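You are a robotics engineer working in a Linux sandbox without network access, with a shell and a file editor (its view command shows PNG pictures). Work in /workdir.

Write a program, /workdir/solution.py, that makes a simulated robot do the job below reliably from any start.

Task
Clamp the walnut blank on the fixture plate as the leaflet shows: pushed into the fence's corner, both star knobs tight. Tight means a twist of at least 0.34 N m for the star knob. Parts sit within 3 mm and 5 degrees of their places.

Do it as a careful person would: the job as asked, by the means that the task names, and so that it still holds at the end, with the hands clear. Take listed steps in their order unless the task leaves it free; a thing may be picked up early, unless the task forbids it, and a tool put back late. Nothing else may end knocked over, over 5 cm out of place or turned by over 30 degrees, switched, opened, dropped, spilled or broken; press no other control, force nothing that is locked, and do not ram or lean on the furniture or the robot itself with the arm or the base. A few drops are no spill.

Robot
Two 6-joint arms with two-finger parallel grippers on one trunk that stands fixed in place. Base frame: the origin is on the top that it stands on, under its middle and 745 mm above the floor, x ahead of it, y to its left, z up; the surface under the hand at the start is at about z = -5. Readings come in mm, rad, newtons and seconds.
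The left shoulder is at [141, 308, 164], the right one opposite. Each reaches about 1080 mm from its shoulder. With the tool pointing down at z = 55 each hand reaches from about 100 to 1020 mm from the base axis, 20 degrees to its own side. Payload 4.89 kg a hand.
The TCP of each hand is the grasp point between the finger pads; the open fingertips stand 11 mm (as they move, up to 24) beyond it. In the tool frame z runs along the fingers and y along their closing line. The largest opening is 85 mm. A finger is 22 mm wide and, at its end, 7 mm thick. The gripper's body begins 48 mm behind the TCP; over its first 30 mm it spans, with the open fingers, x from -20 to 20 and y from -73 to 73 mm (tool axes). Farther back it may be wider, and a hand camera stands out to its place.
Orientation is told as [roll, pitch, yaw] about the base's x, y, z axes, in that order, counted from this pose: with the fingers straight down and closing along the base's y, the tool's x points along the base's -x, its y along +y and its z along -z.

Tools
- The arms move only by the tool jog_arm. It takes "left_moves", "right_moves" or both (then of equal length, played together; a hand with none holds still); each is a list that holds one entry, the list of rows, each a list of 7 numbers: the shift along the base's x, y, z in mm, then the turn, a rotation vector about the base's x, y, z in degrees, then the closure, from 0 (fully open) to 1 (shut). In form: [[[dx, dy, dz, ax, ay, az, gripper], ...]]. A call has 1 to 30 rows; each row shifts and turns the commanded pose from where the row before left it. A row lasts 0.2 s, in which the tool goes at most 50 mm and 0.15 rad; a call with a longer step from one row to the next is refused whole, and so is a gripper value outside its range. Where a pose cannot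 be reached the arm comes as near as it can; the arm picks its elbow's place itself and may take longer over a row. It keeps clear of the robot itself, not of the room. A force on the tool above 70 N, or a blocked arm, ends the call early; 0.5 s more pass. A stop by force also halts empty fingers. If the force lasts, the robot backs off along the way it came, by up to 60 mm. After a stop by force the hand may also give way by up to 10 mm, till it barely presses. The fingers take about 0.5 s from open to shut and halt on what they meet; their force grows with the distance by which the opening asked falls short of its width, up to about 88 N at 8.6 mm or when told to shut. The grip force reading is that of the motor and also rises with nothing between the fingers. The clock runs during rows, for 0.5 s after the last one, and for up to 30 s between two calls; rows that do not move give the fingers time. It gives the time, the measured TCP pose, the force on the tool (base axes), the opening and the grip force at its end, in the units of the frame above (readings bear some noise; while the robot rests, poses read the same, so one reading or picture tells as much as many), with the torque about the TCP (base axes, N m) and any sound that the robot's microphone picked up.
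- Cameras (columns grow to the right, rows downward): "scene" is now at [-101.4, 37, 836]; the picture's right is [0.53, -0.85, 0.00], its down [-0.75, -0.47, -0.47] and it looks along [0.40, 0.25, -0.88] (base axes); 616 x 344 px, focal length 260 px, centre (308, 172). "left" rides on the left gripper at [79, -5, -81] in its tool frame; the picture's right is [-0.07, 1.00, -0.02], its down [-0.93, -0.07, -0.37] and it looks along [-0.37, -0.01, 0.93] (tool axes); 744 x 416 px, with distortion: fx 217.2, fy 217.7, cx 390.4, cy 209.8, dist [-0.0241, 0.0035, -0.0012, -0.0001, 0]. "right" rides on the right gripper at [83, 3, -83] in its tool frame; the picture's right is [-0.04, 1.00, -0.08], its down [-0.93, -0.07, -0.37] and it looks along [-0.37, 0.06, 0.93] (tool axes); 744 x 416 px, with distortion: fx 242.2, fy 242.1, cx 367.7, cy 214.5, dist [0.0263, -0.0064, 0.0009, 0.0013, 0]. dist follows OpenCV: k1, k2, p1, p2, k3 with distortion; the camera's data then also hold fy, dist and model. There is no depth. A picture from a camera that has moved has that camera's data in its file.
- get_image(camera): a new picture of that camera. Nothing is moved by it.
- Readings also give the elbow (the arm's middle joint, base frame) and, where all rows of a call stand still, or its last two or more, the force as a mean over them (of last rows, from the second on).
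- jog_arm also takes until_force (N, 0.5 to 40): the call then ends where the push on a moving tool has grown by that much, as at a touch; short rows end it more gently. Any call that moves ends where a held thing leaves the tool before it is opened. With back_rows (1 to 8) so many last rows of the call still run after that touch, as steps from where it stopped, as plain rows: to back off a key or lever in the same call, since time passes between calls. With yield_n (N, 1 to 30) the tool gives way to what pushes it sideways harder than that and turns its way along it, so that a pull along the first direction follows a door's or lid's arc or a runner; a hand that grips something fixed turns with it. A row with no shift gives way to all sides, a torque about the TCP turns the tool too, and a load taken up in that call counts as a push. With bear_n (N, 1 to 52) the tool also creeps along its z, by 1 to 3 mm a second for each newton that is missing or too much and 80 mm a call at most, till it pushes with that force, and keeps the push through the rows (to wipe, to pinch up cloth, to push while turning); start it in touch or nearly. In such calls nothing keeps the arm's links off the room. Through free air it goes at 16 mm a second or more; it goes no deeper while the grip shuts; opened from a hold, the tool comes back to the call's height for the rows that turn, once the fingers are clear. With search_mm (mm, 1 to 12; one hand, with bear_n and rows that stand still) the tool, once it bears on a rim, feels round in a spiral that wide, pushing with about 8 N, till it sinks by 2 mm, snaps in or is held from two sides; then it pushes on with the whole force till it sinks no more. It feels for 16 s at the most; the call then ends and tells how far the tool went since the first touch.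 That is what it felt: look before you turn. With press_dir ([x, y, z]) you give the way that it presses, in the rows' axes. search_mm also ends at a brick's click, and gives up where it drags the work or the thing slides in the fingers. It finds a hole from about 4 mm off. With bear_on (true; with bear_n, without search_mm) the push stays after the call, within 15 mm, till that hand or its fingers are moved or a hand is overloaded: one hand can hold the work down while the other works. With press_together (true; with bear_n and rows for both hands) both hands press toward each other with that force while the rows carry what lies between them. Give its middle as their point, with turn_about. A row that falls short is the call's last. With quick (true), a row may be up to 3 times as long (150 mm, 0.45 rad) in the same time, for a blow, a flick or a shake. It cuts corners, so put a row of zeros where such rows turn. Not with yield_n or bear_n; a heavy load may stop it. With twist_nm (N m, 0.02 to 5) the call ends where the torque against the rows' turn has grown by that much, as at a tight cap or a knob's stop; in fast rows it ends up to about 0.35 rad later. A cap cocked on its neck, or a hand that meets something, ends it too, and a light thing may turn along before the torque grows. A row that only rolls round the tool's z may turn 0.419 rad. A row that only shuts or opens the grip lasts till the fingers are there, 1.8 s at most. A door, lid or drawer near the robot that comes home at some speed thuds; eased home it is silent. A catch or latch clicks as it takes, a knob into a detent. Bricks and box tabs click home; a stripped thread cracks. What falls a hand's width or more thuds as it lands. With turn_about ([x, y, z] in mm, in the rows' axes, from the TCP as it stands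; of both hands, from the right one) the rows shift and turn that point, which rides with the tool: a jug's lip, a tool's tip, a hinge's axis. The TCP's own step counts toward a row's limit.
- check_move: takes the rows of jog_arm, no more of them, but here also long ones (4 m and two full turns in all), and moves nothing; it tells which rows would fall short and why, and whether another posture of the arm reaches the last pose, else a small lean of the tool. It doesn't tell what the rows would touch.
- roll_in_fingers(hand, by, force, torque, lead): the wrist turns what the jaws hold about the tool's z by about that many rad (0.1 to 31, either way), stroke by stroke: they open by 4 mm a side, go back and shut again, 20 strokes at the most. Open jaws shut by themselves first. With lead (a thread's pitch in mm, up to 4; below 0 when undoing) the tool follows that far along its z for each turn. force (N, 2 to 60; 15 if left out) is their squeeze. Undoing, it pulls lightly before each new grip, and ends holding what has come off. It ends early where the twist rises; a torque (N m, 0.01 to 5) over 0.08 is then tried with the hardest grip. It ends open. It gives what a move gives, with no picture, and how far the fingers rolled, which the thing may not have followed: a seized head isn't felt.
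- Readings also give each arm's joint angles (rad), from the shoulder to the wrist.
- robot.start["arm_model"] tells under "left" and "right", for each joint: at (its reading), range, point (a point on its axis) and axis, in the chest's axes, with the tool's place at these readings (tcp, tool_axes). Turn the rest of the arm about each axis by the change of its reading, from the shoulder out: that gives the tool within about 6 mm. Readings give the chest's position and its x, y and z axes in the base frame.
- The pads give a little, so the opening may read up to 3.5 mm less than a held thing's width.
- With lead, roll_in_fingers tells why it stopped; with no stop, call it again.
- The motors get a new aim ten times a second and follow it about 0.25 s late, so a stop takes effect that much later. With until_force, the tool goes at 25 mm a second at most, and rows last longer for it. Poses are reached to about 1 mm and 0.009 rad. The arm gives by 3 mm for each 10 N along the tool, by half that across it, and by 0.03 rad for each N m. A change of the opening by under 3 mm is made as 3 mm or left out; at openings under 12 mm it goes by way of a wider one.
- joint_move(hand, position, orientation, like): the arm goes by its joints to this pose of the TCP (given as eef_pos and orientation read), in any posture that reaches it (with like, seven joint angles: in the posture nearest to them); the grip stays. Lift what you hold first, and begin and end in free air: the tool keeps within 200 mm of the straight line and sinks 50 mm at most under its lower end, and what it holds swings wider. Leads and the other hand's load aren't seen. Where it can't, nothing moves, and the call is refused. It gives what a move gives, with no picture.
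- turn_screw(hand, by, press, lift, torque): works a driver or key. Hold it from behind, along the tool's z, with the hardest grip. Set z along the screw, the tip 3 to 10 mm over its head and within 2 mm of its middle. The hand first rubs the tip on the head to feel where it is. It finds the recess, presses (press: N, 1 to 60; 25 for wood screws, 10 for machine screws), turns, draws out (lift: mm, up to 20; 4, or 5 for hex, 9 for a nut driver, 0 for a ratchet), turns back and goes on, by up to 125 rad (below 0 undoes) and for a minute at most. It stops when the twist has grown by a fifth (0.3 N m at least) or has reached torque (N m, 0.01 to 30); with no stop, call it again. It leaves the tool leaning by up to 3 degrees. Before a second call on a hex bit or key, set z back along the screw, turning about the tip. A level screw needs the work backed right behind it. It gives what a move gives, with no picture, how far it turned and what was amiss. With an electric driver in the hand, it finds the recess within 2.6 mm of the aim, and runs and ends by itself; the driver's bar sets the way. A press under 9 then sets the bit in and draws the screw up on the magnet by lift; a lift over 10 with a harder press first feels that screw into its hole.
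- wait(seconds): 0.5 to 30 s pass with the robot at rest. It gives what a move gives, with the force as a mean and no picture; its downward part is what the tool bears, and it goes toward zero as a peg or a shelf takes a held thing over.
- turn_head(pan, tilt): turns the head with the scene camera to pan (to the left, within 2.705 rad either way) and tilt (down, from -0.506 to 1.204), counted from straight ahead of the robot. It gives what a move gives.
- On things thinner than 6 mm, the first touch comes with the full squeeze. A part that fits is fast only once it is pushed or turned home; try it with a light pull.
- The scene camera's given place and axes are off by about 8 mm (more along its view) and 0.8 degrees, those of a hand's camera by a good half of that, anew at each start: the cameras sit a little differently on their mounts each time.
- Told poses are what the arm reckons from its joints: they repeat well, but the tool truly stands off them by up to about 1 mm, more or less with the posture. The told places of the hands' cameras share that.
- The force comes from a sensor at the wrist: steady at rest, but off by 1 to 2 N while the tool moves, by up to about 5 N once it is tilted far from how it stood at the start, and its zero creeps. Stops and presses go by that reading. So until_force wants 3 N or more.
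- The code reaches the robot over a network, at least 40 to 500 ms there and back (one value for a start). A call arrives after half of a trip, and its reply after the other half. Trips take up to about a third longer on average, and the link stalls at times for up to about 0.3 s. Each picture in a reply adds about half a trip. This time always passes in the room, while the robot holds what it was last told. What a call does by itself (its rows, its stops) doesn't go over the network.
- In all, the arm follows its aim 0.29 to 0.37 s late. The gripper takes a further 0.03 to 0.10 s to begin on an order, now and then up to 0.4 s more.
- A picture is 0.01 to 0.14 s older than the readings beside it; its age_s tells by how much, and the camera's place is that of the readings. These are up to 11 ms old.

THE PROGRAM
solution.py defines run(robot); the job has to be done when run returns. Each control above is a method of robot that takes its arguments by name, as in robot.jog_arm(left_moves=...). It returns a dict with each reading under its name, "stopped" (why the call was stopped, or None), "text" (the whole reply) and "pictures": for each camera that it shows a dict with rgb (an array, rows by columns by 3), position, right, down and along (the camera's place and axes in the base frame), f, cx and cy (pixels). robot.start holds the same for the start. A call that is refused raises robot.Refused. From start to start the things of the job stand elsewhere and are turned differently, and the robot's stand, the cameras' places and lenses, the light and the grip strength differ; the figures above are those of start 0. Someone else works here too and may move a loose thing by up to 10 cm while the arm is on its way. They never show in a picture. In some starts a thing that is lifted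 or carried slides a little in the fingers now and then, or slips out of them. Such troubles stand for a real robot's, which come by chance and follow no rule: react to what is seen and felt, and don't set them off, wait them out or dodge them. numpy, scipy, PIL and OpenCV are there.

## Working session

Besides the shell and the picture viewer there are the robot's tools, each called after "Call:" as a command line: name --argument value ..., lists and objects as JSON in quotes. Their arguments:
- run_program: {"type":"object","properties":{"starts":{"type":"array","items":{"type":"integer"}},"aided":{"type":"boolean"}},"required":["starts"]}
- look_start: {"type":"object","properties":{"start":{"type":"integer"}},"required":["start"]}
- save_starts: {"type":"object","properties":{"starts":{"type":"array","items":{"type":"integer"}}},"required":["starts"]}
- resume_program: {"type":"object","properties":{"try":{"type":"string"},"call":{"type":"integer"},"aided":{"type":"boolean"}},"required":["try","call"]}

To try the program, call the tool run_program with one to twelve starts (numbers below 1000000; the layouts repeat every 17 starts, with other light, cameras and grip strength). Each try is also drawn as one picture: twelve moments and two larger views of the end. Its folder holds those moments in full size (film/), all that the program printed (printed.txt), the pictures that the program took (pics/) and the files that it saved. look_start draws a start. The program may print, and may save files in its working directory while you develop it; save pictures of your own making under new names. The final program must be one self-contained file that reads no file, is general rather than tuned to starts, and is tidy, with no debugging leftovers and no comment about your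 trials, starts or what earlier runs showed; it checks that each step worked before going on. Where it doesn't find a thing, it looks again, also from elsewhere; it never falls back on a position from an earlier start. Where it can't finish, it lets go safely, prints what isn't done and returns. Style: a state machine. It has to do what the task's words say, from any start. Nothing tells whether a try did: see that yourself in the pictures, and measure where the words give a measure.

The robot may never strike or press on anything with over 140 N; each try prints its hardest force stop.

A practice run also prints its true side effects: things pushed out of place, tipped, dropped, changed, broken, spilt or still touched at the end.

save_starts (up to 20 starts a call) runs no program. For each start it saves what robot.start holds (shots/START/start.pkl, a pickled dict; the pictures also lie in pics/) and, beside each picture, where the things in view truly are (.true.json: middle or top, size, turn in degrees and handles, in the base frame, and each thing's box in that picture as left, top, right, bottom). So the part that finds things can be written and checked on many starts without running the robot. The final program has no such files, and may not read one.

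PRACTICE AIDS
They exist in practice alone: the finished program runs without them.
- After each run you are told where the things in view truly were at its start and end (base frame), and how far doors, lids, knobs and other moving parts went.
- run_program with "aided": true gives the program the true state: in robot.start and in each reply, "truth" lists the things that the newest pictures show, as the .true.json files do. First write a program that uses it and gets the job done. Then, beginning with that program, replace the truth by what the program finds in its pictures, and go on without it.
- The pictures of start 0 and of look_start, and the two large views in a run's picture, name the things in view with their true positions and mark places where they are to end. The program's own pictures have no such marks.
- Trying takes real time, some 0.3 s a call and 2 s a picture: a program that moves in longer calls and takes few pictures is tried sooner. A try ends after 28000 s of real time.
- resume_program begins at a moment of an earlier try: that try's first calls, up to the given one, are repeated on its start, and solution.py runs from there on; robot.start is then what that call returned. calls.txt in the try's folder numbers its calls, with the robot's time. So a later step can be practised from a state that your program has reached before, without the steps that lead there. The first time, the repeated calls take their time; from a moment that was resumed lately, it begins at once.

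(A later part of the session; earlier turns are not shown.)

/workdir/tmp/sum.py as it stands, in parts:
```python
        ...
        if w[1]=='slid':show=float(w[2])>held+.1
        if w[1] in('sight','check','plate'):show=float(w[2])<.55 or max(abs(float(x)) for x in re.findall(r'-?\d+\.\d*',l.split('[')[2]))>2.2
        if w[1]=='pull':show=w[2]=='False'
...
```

```bash
cd /workdir && sed -i "s/show=float(w\[2\])<.55 or/show=float(w[2+(w[1]=='sight')])<.55 or/" tmp/sum.py && python3 tmp/sum.py 019 | awk '{k=$0; sub(/\[[0-9]+\]/,"",k); sub(/TEXT [0-9]+/,"",k); if(k!=p)print; p=k}' | cut -c1-230 | head -150
```

```text
== runs/019_start1
   [53] look_from the right arm has no free way < left locating pin
   [107] SETBACK the left arm was held up < right locating pin
   [107] SETBACK the right locating pin slipped out < right locating pin
   [113] look_for pin 1 [] < right locating pin
   [117] look_for pin 2 [(array([493.36, 513.85, 19.59]), np.float64(0.79), np.True_)] < right locating pin
   [163] SETBACK the left arm was held up < blank
   [163] SETBACK the blank slipped out < blank
   [169] look_for blank 1 [] < blank
   [173] look_for blank 2 [(array([481.05, 750.86, 7.87]), np.float64(0.89), np.True_)] < blank
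   [222] SETBACK the right arm was held up < right heel post
   [222] SETBACK the right heel post slipped out < right heel post
   [228] look_for post 1 [] < right heel post
   [234] look_for post 2 [(array([338.64, 549.3 , 39.89]), np.float64(0.83), np.True_), (array([317.75, 328.3 , 9.58]), np.float64(0.65), np.False_)] < right heel post
   [237] sight post 0.06 [1.95 0.19 0. 0. 0. 0. ] < right heel post
   [237] SETBACK the right heel post isn't where it was < right heel post
   [239] SETBACK no grasp brings the right heel post to its place < right heel post
   TEXT 107 heard: thud / stopped in row 8 (left hand): the held thing left the tool; the commanded pose is now the measured one
   TEXT 163 stopped in row 9 (left hand): the held thing left the tool; the commanded pose is now the measured one
   TEXT 187 stopped in row 10 (left hand): the force on the tool changed by as much as was asked; the commanded pose now lies on the row's line, as far along as the tool got
   TEXT 188 stopped in row 9 (left hand): the force on the tool changed by as much as was asked; the commanded pose now lies on the row's line, as far along as the tool got
   TEXT 189 stopped in row 10 (left hand): the force on the tool changed by as much as was asked; the commanded pose now lies on the row's line, as far along as the tool got
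   TEXT 190 stopped in row 5 (left hand): the force on the tool changed by as much as was asked; the commanded pose now lies on the row's line, as far along as the tool got
   TEXT 208 stopped in row 10 (left hand): the force on the tool changed by as much as was asked; the commanded pose now lies on the row's line, as far along as the tool got
   TEXT 222 heard: thud / stopped in row 14 (right hand): the held thing left the tool; the commanded pose is now the measured one
== runs/019_start2
   [53] look_from the right arm has no free way < left locating pin
   [194] held 0.47 [-0. 0.26 0. 0. 0. 0. ] < right heel post
   [194] slid 0.83 [-0. 0.37 -0.03 0. -7.39 0.01] < right heel post
   [198] SEARCHED [-0.27 -4.24 9.27 0.77 -0.43 -0.52] [1.7 0.3 1. ] < right heel post
   [200] SEARCHED [-0.27 4.76 5.97 0.71 -0.47 -0.21] [1.1 0. 0.7] < right heel post
   [207] SEARCHED [-9.92 0.36 -0.19 -0.01 0.17 -0.17] [2.9 0.6 2.4] < right heel post
   [211] check 0.49 [-0.22 0.23 -0. 0. 0. 0. ] < right heel post
   [247] SEARCHED [-0.1 0.57 0.75 0.02 0.31 1.81] [ 0.9 -0.3 2.2] < right clamp arm
   [305] SEARCHED [-0.02 -0.41 2.09 0.3 0.3 0.45] [0.3 0. 1.3] < left star knob
   [307] SEARCHED [ 0.58 -0.61 1.69 0.64 0.69 0.45] [ 0.7 -0.6 1. ] < left star knob
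   [494] TW n=40 0.27 0.39 0.37 0.37 0.41
   [539] TW n=40 0.27 0.25 0.33 0.4 0.43
   TEXT 101 stopped in row 11 (left hand): the force on the tool changed by as much as was asked; the commanded pose now lies on the row's line, as far along as the tool got
   TEXT 138 stopped in row 16 (left hand): the force on the tool changed by as much as was asked; the commanded pose now lies on the row's line, as far along as the tool got
   TEXT 156 stopped in row 9 (left hand): the force on the tool changed by as much as was asked; the commanded pose now lies on the row's line, as far along as the tool got
   TEXT 158 stopped in row 11 (left hand): the force on the tool changed by as much as was asked; the commanded pose now lies on the row's line, as far along as the tool got
   TEXT 159 stopped in row 3 (left hand): the force on the tool changed by as much as was asked; the commanded pose now lies on the row's line, as far along as the tool got
   TEXT 178 stopped in row 10 (left hand): the force on the tool changed by as much as was asked; the commanded pose now lies on the row's line, as far along as the tool got
   TEXT 196 stopped in row 5 (left hand): the force on the tool changed by as much as was asked; the commanded pose now lies on the row's line, as far along as the tool got
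   TEXT 198 stopped in row 3 (left hand): the force on the tool changed by as much as was asked; the commanded pose now lies on the row's line, as far along as the tool got
   TEXT 200 stopped in row 4 (left hand): the force on the tool changed by as much as was asked; the commanded pose now lies on the row's line, as far along as the tool got
   TEXT 205 stopped in row 8 (left hand): the force on the tool changed by as much as was asked; the commanded pose now lies on the row's line, as far along as the tool got
   TEXT 207 stopped in row 2 (left hand): the force on the tool changed by as much as was asked; the commanded pose now lies on the row's line, as far along as the tool got
   TEXT 226 stopped in row 14 (left hand): the force on the tool changed by as much as was asked; the commanded pose now lies on the row's line, as far along as the tool got
   TEXT 245 stopped in row 15 (left hand): the force on the tool changed by as much as was asked; the commanded pose now lies on the row's line, as far along as the tool got
   TEXT 247 stopped in row 2 (left hand): the force on the tool changed by as much as was asked; the commanded pose now lies on the row's line, as far along as the tool got
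   TEXT 265 stopped in row 10 (left hand): the force on the tool changed by as much as was asked; the commanded pose now lies on the row's line, as far along as the tool got
   TEXT 303 stopped in row 4 (left hand): the force on the tool changed by as much as was asked; the commanded pose now lies on the row's line, as far along as the tool got
   TEXT 305 stopped in row 3 (left hand): the force on the tool changed by as much as was asked; the commanded pose now lies on the row's line, as far along as the tool got
   TEXT 311 stopped in row 2 (left hand): the force on the tool changed by as much as was asked; the commanded pose now lies on the row's line, as far along as the tool got
   TEXT 393 stopped in row 4 (right hand): the force on the tool changed by as much as was asked; the commanded pose now lies on the row's line, as far along as the tool got
   TEXT 397 stopped in row 6 (right hand): the force on the tool changed by as much as was asked; the commanded pose now lies on the row's line, as far along as the tool got
== runs/019_start3
   [39] look_from the right arm has no free way < left locating pin
   [104] SETBACK the fingers met something on their way down < right locating pin
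   [110] sight pin 0.45 [0.95 0.04 0. 0. 0. 0. ] < right locating pin
   [110] SETBACK the right locating pin isn't where it was < right locating pin
   [116] look_for pin 1 [] < right locating pin
   [120] look_for pin 2 [(array([156.74, 362.83, 18.1 ]), np.float64(0.64), np.True_)] < right locating pin
   [124] look_for pin 3 [(array([156.7 , 362.92, 18.1 ]), np.float64(0.75), np.True_), (array([406.43, 582.58, 36.92]), np.float64(0.59), np.True_)] < right locating pin
   [127] sight pin 0.42 [0.6 0.25 0. 0. 0. 0. ] < right locating pin
   [127] SETBACK the right locating pin isn't where it was < right locating pin
   [133] look_for pin 1 [] < right locating pin
   [137] look_for pin 2 [(array([156.4 , 363.12, 18.1 ]), np.float64(0.79), np.True_)] < right locating pin
   [140] sight pin 0.45 [0.57 0.04 0. 0. 0. 0. ] < right locating pin
   [140] SETBACK the right locating pin isn't where it was < right locating pin
   [146] look_for pin 1 [] < right locating pin
   [150] look_for pin 2 [(array([156.51, 363.3 , 18.1 ]), np.float64(0.74), np.True_), (array([412.35, 600.68, 36.92]), np.float64(0.69), np.True_), (array([ 331.75, -208.96 < right locating pin
   [154] look_for pin 3 [(array([156.42, 363.27, 18.1 ]), np.float64(0.76), np.True_), (array([412.35, 600.68, 36.92]), np.float64(0.69), np.True_), (array([ 331.75, -208.96 < right locating pin
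   [157] sight pin 0.45 [ 0.43 -0.46 0. 0. 0. 0. ] < right locating pin
   [157] SETBACK the right locating pin isn't where it was < right locating pin
   [163] look_for pin 1 [] < right locating pin
   [167] look_for pin 2 [(array([ 394.89, -275.99, 18.1 ]), np.float64(0.77), np.True_), (array([156.47, 363.13, 18.1 ]), np.float64(0.71), np.True_)] < right locating pin
   [170] sight pin 0.0 [0. 0. 0. 0. 0. 0.] < right locating pin
   [170] SETBACK the right locating pin isn't where it was < right locating pin
   TEXT 104 right hand out of reach, approached as far as the arm can: row 12 (row 12: the arm would meet the robot's body; short by 4.0 mm and 0.0 rad)
== runs/019_start6
   [181] SETBACK the fingers met something on their way down < right heel post
   TEXT 92 stopped in row 11 (left hand): the force on the tool changed by as much as was asked; the commanded pose now lies on the row's line, as far along as the tool got
   TEXT 132 stopped in row 17 (left hand): the force on the tool changed by as much as was asked; the commanded pose now lies on the row's line, as far along as the tool got
   TEXT 151 stopped in row 9 (left hand): the force on the tool changed by as much as was asked; the commanded pose now lies on the row's line, as far along as the tool got
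   TEXT 154 stopped in row 5 (left hand): the force on the tool changed by as much as was asked; the commanded pose now lies on the row's line, as far along as the tool got
   TEXT 172 stopped in row 10 (left hand): the force on the tool changed by as much as was asked; the commanded pose now lies on the row's line, as far along as the tool got
   TEXT 181 right hand out of reach, approached as far as the arm can: row 8 (row 8: the arm would meet the robot's body; short by 4.0 mm and 0.0 rad)
   TEXT 187 right hand out of reach, approached as far as the arm can: row 9 (row 9: the arm would meet the robot's body; short by 4.0 mm and 0.0 rad)
   TEXT 194 left hand out of reach, approached as far as the arm can: row 9 (row 9: the arm would meet the robot's body; short by 4.0 mm and 0.0 rad)
   TEXT 201 right hand out of reach, approached as far as the arm can: row 10 (row 10: the arm would meet the robot's body; short by 4.0 mm and 0.0 rad)
   TEXT 209 left hand out of reach, approached as far as the arm can: row 9 (row 9: the arm would meet the robot's body; short by 4.0 mm and 0.0 rad)
   TEXT 217 right hand out of reach, approached as far as the arm can: row 9 (row 9: the arm would meet the robot's body; short by 4.0 mm and 0.0 rad)
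== runs/019_start9
   [99] SETBACK the right arm was held up < left locating pin
   TEXT 99 right hand out of reach, approached as far as the arm can: row 17 (row 17: the arm would meet the other arm; short by 5.0 mm and 0.0 rad)
   TEXT 101 right hand out of reach, approached as far as the arm can: row 1 (row 1: the arm would meet the other arm; short by 22.0 mm and 0.017 rad)
== runs/019_start10
   [22] look_from the right arm has no free way < left locating pin
   [41] look_from the left arm has no free way < left locating pin
   [135] SETBACK the right arm has no free way < blank
   TEXT 111 stopped in row 11 (right hand): the force on the tool changed by as much as was asked; the commanded pose now lies on the row's line, as far along as the tool got
   TEXT 130 stopped in row 17 (left hand): the force on the tool changed by as much as was asked; the commanded pose now lies on the row's line, as far along as the tool got
== runs/019_start13
   [77] look_from the right arm has no free way < left locating pin
   [82] survey 19 0.96 rack 0.59 block 0.85 blank 0.90 fence 0.89 knob 0.74 knob 0.74 arm 0.86 arm 0.82 post 0.83 post 0.83 pin 0.86 pin 0.82 washer 0.75 washer 0.68 < left locating pin
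   [112] held 0.49 [-0.26 -0.06 0. 0. 0. 0. ] < right locating pin
   [118] check 0.47 [-0.28 -0.55 0. 0. 0. 0. ] < right locating pin
   [131] slid 0.97 [ 0.02 -0.07 2.6 0. -3.88 0.11] < fence
   [151] slid 0.95 [ 0.12 0.17 1.91 0. 3.06 -0.05] < blank
   [162] SETBACK the left arm was held up < left heel post
   [444] TW n=40 0.26 0.31 0.48 0.51 0.5
   [490] TW n=40 0.03 0.05 0.05 0.05 0.04
   TEXT 96 stopped in row 11 (left hand): the force on the tool changed by as much as was asked; the commanded pose now lies on the row's line, as far along as the tool got
   TEXT 133 stopped in row 17 (left hand): the force on the tool changed by as much as was asked; the commanded pose now lies on the row's line, as far along as the tool got
   TEXT 154 stopped in row 5 (right hand): the force on the tool changed by as much as was asked; the commanded pose now lies on the row's line, as far along as the tool got
   TEXT 155 stopped in row 3 (right hand): the force on the tool changed by as much as was asked; the commanded pose now lies on the row's line, as far along as the tool got
   TEXT 162 left hand out of reach, approached as far as the arm can: row 27 (row 27: the arm would meet the robot's body; short by 6.0 mm and 0.0 rad)
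   TEXT 179 stopped in row 10 (left hand): the force on the tool changed by as much as was asked; the commanded pose now lies on the row's line, as far along as the tool got
   TEXT 215 stopped in row 15 (left hand): the force on the tool changed by as much as was asked; the commanded pose now lies on the row's line, as far along as the tool got
   TEXT 234 stopped in row 15 (right hand): the force on the tool changed by as much as was asked; the commanded pose now lies on the row's line, as far along as the tool got
   TEXT 253 stopped in row 10 (left hand): the force on the tool changed by as much as was asked; the commanded pose now lies on the row's line, as far along as the tool got
   TEXT 290 stopped in row 5 (left hand): the force on the tool changed by as much as was asked; the commanded pose now lies on the row's line, as far along as the tool got
   TEXT 314 stopped in row 2 (left hand): the held thing left the tool; the commanded pose is now the measured one
   TEXT 321 stopped in row 5 (left hand): the held thing left the tool; the commanded pose is now the measured one
   TEXT 338 stopped in row 5 (right hand): the force on the tool changed by as much as was asked; the commanded pose now lies on the row's line, as far along as the tool got
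== runs/019_start15
   [31] look_from the left arm was held up < left locating pin
   [55] look_from the right arm has no free way < left locating pin
   [147] SEARCHED [ 0.18 -0.8 0.46 2.17 0.1 1.72] [ 0.1 -0.8 0.5] < fence
   [152] SETBACK the right arm has no free way < blank
   TEXT 31 left hand out of reach, approached as far as the arm can: row 4 (row 4: the arm would meet the robot's body; short by 17.0 mm and 0.087 rad)
   TEXT 126 stopped in row 11 (right hand): the force on the tool changed by as much as was asked; the commanded pose now lies on the row's line, as far along as the tool got
   TEXT 145 stopped in row 17 (right hand): the force on the tool changed by as much as was asked; the commanded pose now lies on the row's line, as far along as the tool got
   TEXT 147 stopped in row 2 (right hand): the force on the tool changed by as much as was asked; the commanded pose now lies on the row's line, as far along as the tool got
```

```bash
cd /workdir && wc -l src/*.py && cat build py && cat tmp/hook.py
```

```text
  138 src/a_head.py
  142 src/b_shapes.py
  212 src/c_vision.py
   66 src/d_find.py
  105 src/d_parts.py
   88 src/e_arm.py
  171 src/e_bench.py
  206 src/f_motion.py
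  173 src/g_plan.py
  425 src/h_job.py
 1726 total
#!/bin/bash
# ./build [extra]: development build with the trace hook
cd /workdir; cat src/*.py "$@" tmp/hook.py > solution.py; python3 -m py_compile solution.py
#!/bin/bash
export PYTHONPATH=/workdir:$PYTHONPATH OMP_NUM_THREADS=1 OPENBLAS_NUM_THREADS=1
exec python3 "$@"


import pickle as _pk, time as _tm
np.set_printoptions(precision=2,suppress=True,linewidth=160)
class _Tap:
    def __init__(s,robot): s._r=robot;s.start=robot.start;s.log=[('start',{},s._lean(robot.start))]
    def _lean(s,o):
        o=dict(o);o['pictures']={k:{a:b for a,b in p.items() if a!='rgb'} for k,p in o.get('pictures',{}).items()};return o
    def __getattr__(s,name):
        f=getattr(s._r,name)
        if name=='Refused':return f
        def call(**k):
            o=f(**k);s.log.append((name,k,s._lean(o)));return o
        return call
_run=run
def run(robot):
    tap=_Tap(robot);t0=_tm.process_time()
    import builtins
    out=open('trace.txt','w')
    globals()['trace']=lambda *a:builtins.print('[%d]'%(len(tap.log)-1),*a,file=out,flush=True)
    try:_run(tap)
    finally:
        trace('cpu',round(_tm.process_time()-t0));_pk.dump(tap.log,open('tap.pkl','wb'))
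```

```bash
cd /workdir && cat src/a_head.py src/b_shapes.py
```

```text
"""Clamp the walnut blank on the fixture plate, in the order of the leaflet.

Lengths are in mm and angles in rad. A pose is a 4 x 4 matrix, in the base frame unless its name says otherwise.
"""
import copy
import itertools
import math
from dataclasses import dataclass
from enum import Enum, auto
from functools import cached_property, lru_cache
from operator import attrgetter, itemgetter

import cv2
import numpy as np
from scipy.sparse.csgraph import dijkstra
from scipy.spatial.distance import cdist
from scipy.spatial.transform import Rotation

X, Y, Z = np.eye(3)
DEG = math.pi / 180


# ---------------------------------------------------------------- geometry

def turn(vector):
    """The rotation matrix of a rotation vector."""
    return cv2.Rodrigues(np.array(vector, float))[0]


def turn_vector(rotation):
    return Rotation.from_matrix(rotation).as_rotvec()


def turn_between(first, second):
    """The rotation vector that takes one direction into another."""
    axis = np.cross(first, second)
    return unit(axis) * math.atan2(length(axis), first @ second)


def pose(position=(0, 0, 0), rotation=None):
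    result = np.eye(4)
    result[:3, 3] = position
    if rotation is not None:
        result[:3, :3] = rotation
    return result


def inverse(frame):
    return pose(-frame[:3, 3] @ frame[:3, :3], frame[:3, :3].T)


def carry(frame, points):
    return np.asarray(points, float) @ frame[:3, :3].T + frame[:3, 3]


def shifted(frame, shift):
    return pose(frame[:3, 3] + shift, frame[:3, :3])


def nudged(frame, step):
    """The frame shifted by step[:3] and turned about its own origin by step[3:6], in its parent's axes."""
    return pose(frame[:3, 3] + step[:3], turn(step[3:6]) @ frame[:3, :3])


def way_between(frame, other):
    """The step by which one pose is nudged into another."""
    return np.concatenate([other[:3, 3] - frame[:3, 3], turn_vector(other[:3, :3] @ frame[:3, :3].T)])


def apart(frame, other):
    """The distance and the angle between two poses."""
    way = way_between(frame, other)
    return length(way[:3]), length(way[3:])


def spin(angle, centre=(0, 0, 0), axis=Z):
    """The motion that turns about an axis through a centre."""
    rotation = turn(axis * angle)
    return pose(centre - rotation @ centre, rotation)


def heading(frame):
    return math.atan2(frame[1, 0], frame[0, 0])


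def wrap(angle, period=2 * math.pi):
    return (angle + period / 2) % period - period / 2


def length(vector):
    return float(np.linalg.norm(vector))


def unit(vector):
    return vector / np.maximum(np.linalg.norm(vector, axis=-1, keepdims=True), 1e-9)


def circle(radius, z, x=0.0, y=0.0, count=24):
    angles = np.arange(count) * 2 * math.pi / count
    return np.column_stack([x + radius * np.cos(angles), y + radius * np.sin(angles), np.full(count, z)])


def lathe(profile, x=0.0, y=0.0, count=24):
    return np.vstack([circle(radius, z, x, y, count) for radius, z in profile])


def prism(outline, low, high):
    return np.array([(x, y, z) for z in (low, high) for x, y in outline], float)


def box(xs, ys, zs):
    return np.array(list(itertools.product(xs, ys, zs)), float)


def level_grid(xs, ys, z):
    return np.stack([*np.meshgrid(xs, ys, indexing="ij"), np.full((len(xs), len(ys)), float(z))], axis=-1)


def solve(residuals, spread, start=None, rounds=3, soft=0.5):
    """Robust least squares for unknowns that are expected within `spread` of zero; a spread of 0 fixes one."""
    spread = np.asarray(spread, float)
    free = np.flatnonzero(spread)
    value = np.zeros(len(spread)) if start is None else np.array(start, float)
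    for _ in range(rounds):
        now = residuals(value)
        slope = np.empty((len(now), len(free)))
        for column, index in enumerate(free):
            probe = value.copy()
            probe[index] += 1e-3 * spread[index]
            slope[:, column] = (residuals(probe) - now) / 1e-3
        step = np.zeros(len(free))
        for _ in range(4):
            weighted = slope.T / (1 + ((now + slope @ step) / soft) ** 2) / (2 * soft) ** 2
            step = -np.linalg.solve(weighted @ slope + np.eye(len(free)), weighted @ now + value[free] / spread[free])
        value[free] += step * spread[free]
    return value


# ---------------------------------------------------------------- shapes

# A tint weighs the logs of red, green and blue so that their sum is higher inside an outline than outside.
RED, BLUE, YELLOW, BROWN = (1.0, -0.8, -0.4), (-0.7, -0.4, 1.1), (0.6, 0.5, -1.1), (1.1, -0.4, -0.75)
BLACK, DARK, BRIGHT, ANY_TINT = (-0.8, -0.45, 0.35), (-0.33, -0.33, -0.33), (0.33, 0.33, 0.33), (0.0, 0.0, 0.0)


class Shape:
    """A union of convex pieces, with rims: circles that show as an edge from the side where they run anticlockwise."""

    def __init__(self, pieces, tint=ANY_TINT, rims=()):
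        groups = list(pieces) + [rim for rim, _ in rims]
        self.corners = np.vstack(groups).astype(float)
        indices = np.split(np.arange(len(self.corners)), np.cumsum([len(group) for group in groups])[:-1])
        self.pieces = indices[:len(pieces)]
        self.rims = [(index, rim_tint) for index, (_, rim_tint) in zip(indices[len(pieces):], rims)]
        self.tint = tint

    def scaled(self, scale):
        other = copy.copy(self)
        other.corners = self.corners * scale
        return other

    def untinted(self):
        other = copy.copy(self)
        other.tint = ANY_TINT
        return other

    @property
    def middle(self):
        return (self.corners.min(axis=0) + self.corners.max(axis=0)) / 2

    def resting(self, rotation, spot):
        """The pose in which the shape, turned so, has its middle above the spot and rests at the spot's height."""
        x, y, _ = rotation @ self.middle
        return pose(np.subtract(spot, (x, y, (self.corners @ rotation[2]).min())), rotation)

    def placed(self, frame):
        return [(frame, self.corners[piece]) for piece in self.pieces]


class Solids:
    """Boxes and upright cylinders, each the bound of a convex piece in that piece's frame."""

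    def __init__(self, framed_pieces):
        lows, highs = (np.array([bound(piece, axis=0) for _, piece in framed_pieces]) for bound in (np.min, np.max))
        self.axes = np.hstack([frame[:3, :3] for frame, _ in framed_pieces])
        self.middles = (lows + highs) / 2 + [frame[:3, 3] @ frame[:3, :3] for frame, _ in framed_pieces]
        halves = (highs - lows) / 2
        self.radii = halves[:, :2].min(axis=1) * [len(piece) >= 24 for _, piece in framed_pieces]
        self.halves = halves - np.outer(self.radii, (1, 1, 0))

    def room(self, balls):
        """How far the balls keep from each solid."""
        beyond = np.abs((balls[:, :3] @ self.axes).reshape(len(balls), -1, 3) - self.middles) - self.halves
        beyond = np.maximum(beyond, 0)
        aside = np.maximum(np.sqrt(beyond[..., 0] ** 2 + beyond[..., 1] ** 2) - self.radii, 0)
        return (np.sqrt(aside ** 2 + beyond[..., 2] ** 2) - balls[:, 3:]).min(axis=0)

    def hide(self, points, eye):
        """Which points lie in a solid or behind one, seen from the eye."""
        local = (points @ self.axes).reshape(-1, *self.middles.shape) - self.middles
        heading_for = (eye @ self.axes).reshape(-1, 3) - self.middles - local + 1e-9
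        halves = self.halves + np.outer(self.radii, (1, 1, 0)) - 0.8
        crossings = (-halves - local) / heading_for, (halves - local) / heading_for
        enter, leave = np.minimum(*crossings).max(axis=2), np.maximum(*crossings).min(axis=2)
        return (np.maximum(enter, 0) < np.minimum(leave, 1)).any(axis=1)


# The kit at a hole pitch of 40. The plate's frame lies in the middle of its top, with x toward the fence.
PLATE_SIZE, HOLE_DEPTH, STUD_HEIGHT = np.array([180.0, 260.0, 20.0]), 14.6, 41.1
HOLES = list(itertools.product(range(-60, 61, 40), range(-100, 101, 40)))
PIN_HOLES, STUDS, POST_HOLES = [(60, 100), (60, -60)], [(-20, 60), (-20, -60)], [(-60, 60), (-60, -60)]
PLAIN_HOLES = [hole for hole in HOLES if hole not in PIN_HOLES + STUDS + POST_HOLES]
PLATE_MARKS = Shape([], rims=[(circle(6.1, 0, *hole), DARK) for hole in PLAIN_HOLES]
                    + [(circle(11, 0, *hole), YELLOW) for hole in PIN_HOLES]
                    + [(circle(11, 0, *hole), BLUE) for hole in POST_HOLES])
LEAFLET = Shape([np.array([(-91.6, -199.5, 6), (-91.6, 199.5, 6), (51.6, 199.5, 252), (51.6, -199.5, 252)])], BRIGHT)
RACK = Shape([box((-8, 8), (-75, 75), (0, 8))])
BLOCK = Shape([box((-52.5, 52.5), (-52.5, 52.5), (0, 19))],
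              rims=[(circle(6.3, 19, x, y), DARK) for x in (-28, 28) for y in (-28, 28)])


def bore(radius, height, x=0.0, y=0.0):
    """The two rims of a hole through a flat part."""
    return [(circle(radius, height, x, y), ANY_TINT), (circle(radius, 0, x, y)[::-1], ANY_TINT)]


def star(radius, x=0.0, y=0.0, count=24):
    return lathe([(radius - 1, 14), (radius, 16), (radius, 22.7), (radius - 1.4, 24.7)], x, y, count)


SHAPES = {
    "pin": Shape([lathe([(4.65, 0), (5.8, 1.15), (5.8, 40.85), (4.65, 42)])], YELLOW),
    "fence": Shape([box((-14, 176), (-14, 14), (0, 12)), box((-14, 14), (-57.8, 0), (0, 12))], YELLOW,
                   bore(6.1, 12) + bore(6.1, 12, 160)),
    "blank": Shape([box((-85, 85), (-28, 28), (0, 18))], BROWN),
    "post": Shape([lathe([(4.6, 0), (5.6, 1), (5.6, 14)]), lathe([(10.75, 13.4), (10.75, 31)]),
                   lathe([(3.8, 30), (3.8, 42.8), (2.8, 43.8)])], BLUE),
    "arm": Shape([prism([(-41.7, -11.9), (26.4, -11.9), (41.7, -6.7), (41.7, 6.7), (26.4, 11.9), (-41.7, 11.9)], 0, 10)],
                 RED, bore(4.4, 10, 10) + bore(4.4, 10, -30)),
    "washer": Shape([lathe([(12, 0), (12, 5)])], ANY_TINT, bore(4.45, 5)),
    "knob": Shape([lathe([(9, 0), (9, 24)]), star(20)] + [star(9.1, x, y, 12) for x, y, _ in circle(17.85, 0, count=5)],
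                  BLACK, [(circle(7.8, 24.8), DARK)])}

# The ways that a part can rest, as a turn in degrees, each with the yaws to try against the long way of its patch.
EITHER_WAY = (-8, 0, 8, 172, 180, 188)
RESTS = {"pin": {(0, 0, 0): [0], (0, 90, 0): [0]},
         "fence": {(0, 0, 0): EITHER_WAY},
         "blank": {(0, 0, 0): (-4, 0, 4)},
         "post": {(0, 0, 0): [0], (0, 90, 0): (0, 180)},
         "arm": {(0, 0, 0): (0, 180)},
         "washer": {(0, 0, 0): [0]},
         "knob": {(0, 0, 0): range(0, 72, 18), (0, -41, 0): range(0, 360, 45)}}


def finger_tip(gap):
    """How far the fingertips stand beyond the TCP at this gap."""
    return math.sqrt(57.5 ** 2 - (gap / 2 - 5.6) ** 2) - 33


def pad_pieces(gap):
    tip = finger_tip(gap)
    return [box((-11, 11), (side * gap / 2, side * (gap / 2 + 7)), (tip - 37.5, tip)) for side in (1, -1)]


def hand_pieces(gap):
    """The gripper as convex pieces in the tool frame."""
    tip, inner = finger_tip(gap), gap / 2
    knuckle_z = -68 - 0.23 * gap
    finger = [
        np.vstack([box((-7.5, 7.5), (inner + 5, inner + 13), (tip - 20, tip - 7)),
                   box((-8, 8), (inner + 2, inner + 15), (tip - 50, tip - 36))]),
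        np.vstack([box((-14, 14), (inner + 1, inner + 14), (tip - 50, tip - 39)),
                   box((-20, 20), (0.6 * inner + 3, 0.6 * inner + 17), (0.6 * tip - 60, 0.6 * tip - 53)),
                   box((-20, 20), (7, 20), (-84, -76))]),
        np.vstack([box((-14, 14), (inner + 8, inner + 32), (tip - 56, tip - 45)),
                   box((-14, 14), (25, 62 + 0.1 * gap), (knuckle_z - 8, knuckle_z + 5))])]
    return (pad_pieces(gap) + [piece * (1, side, 1) for piece in finger for side in (1, -1)]
            + [lathe([(39, -150), (39, -85), (30, -64)], count=12)])
```

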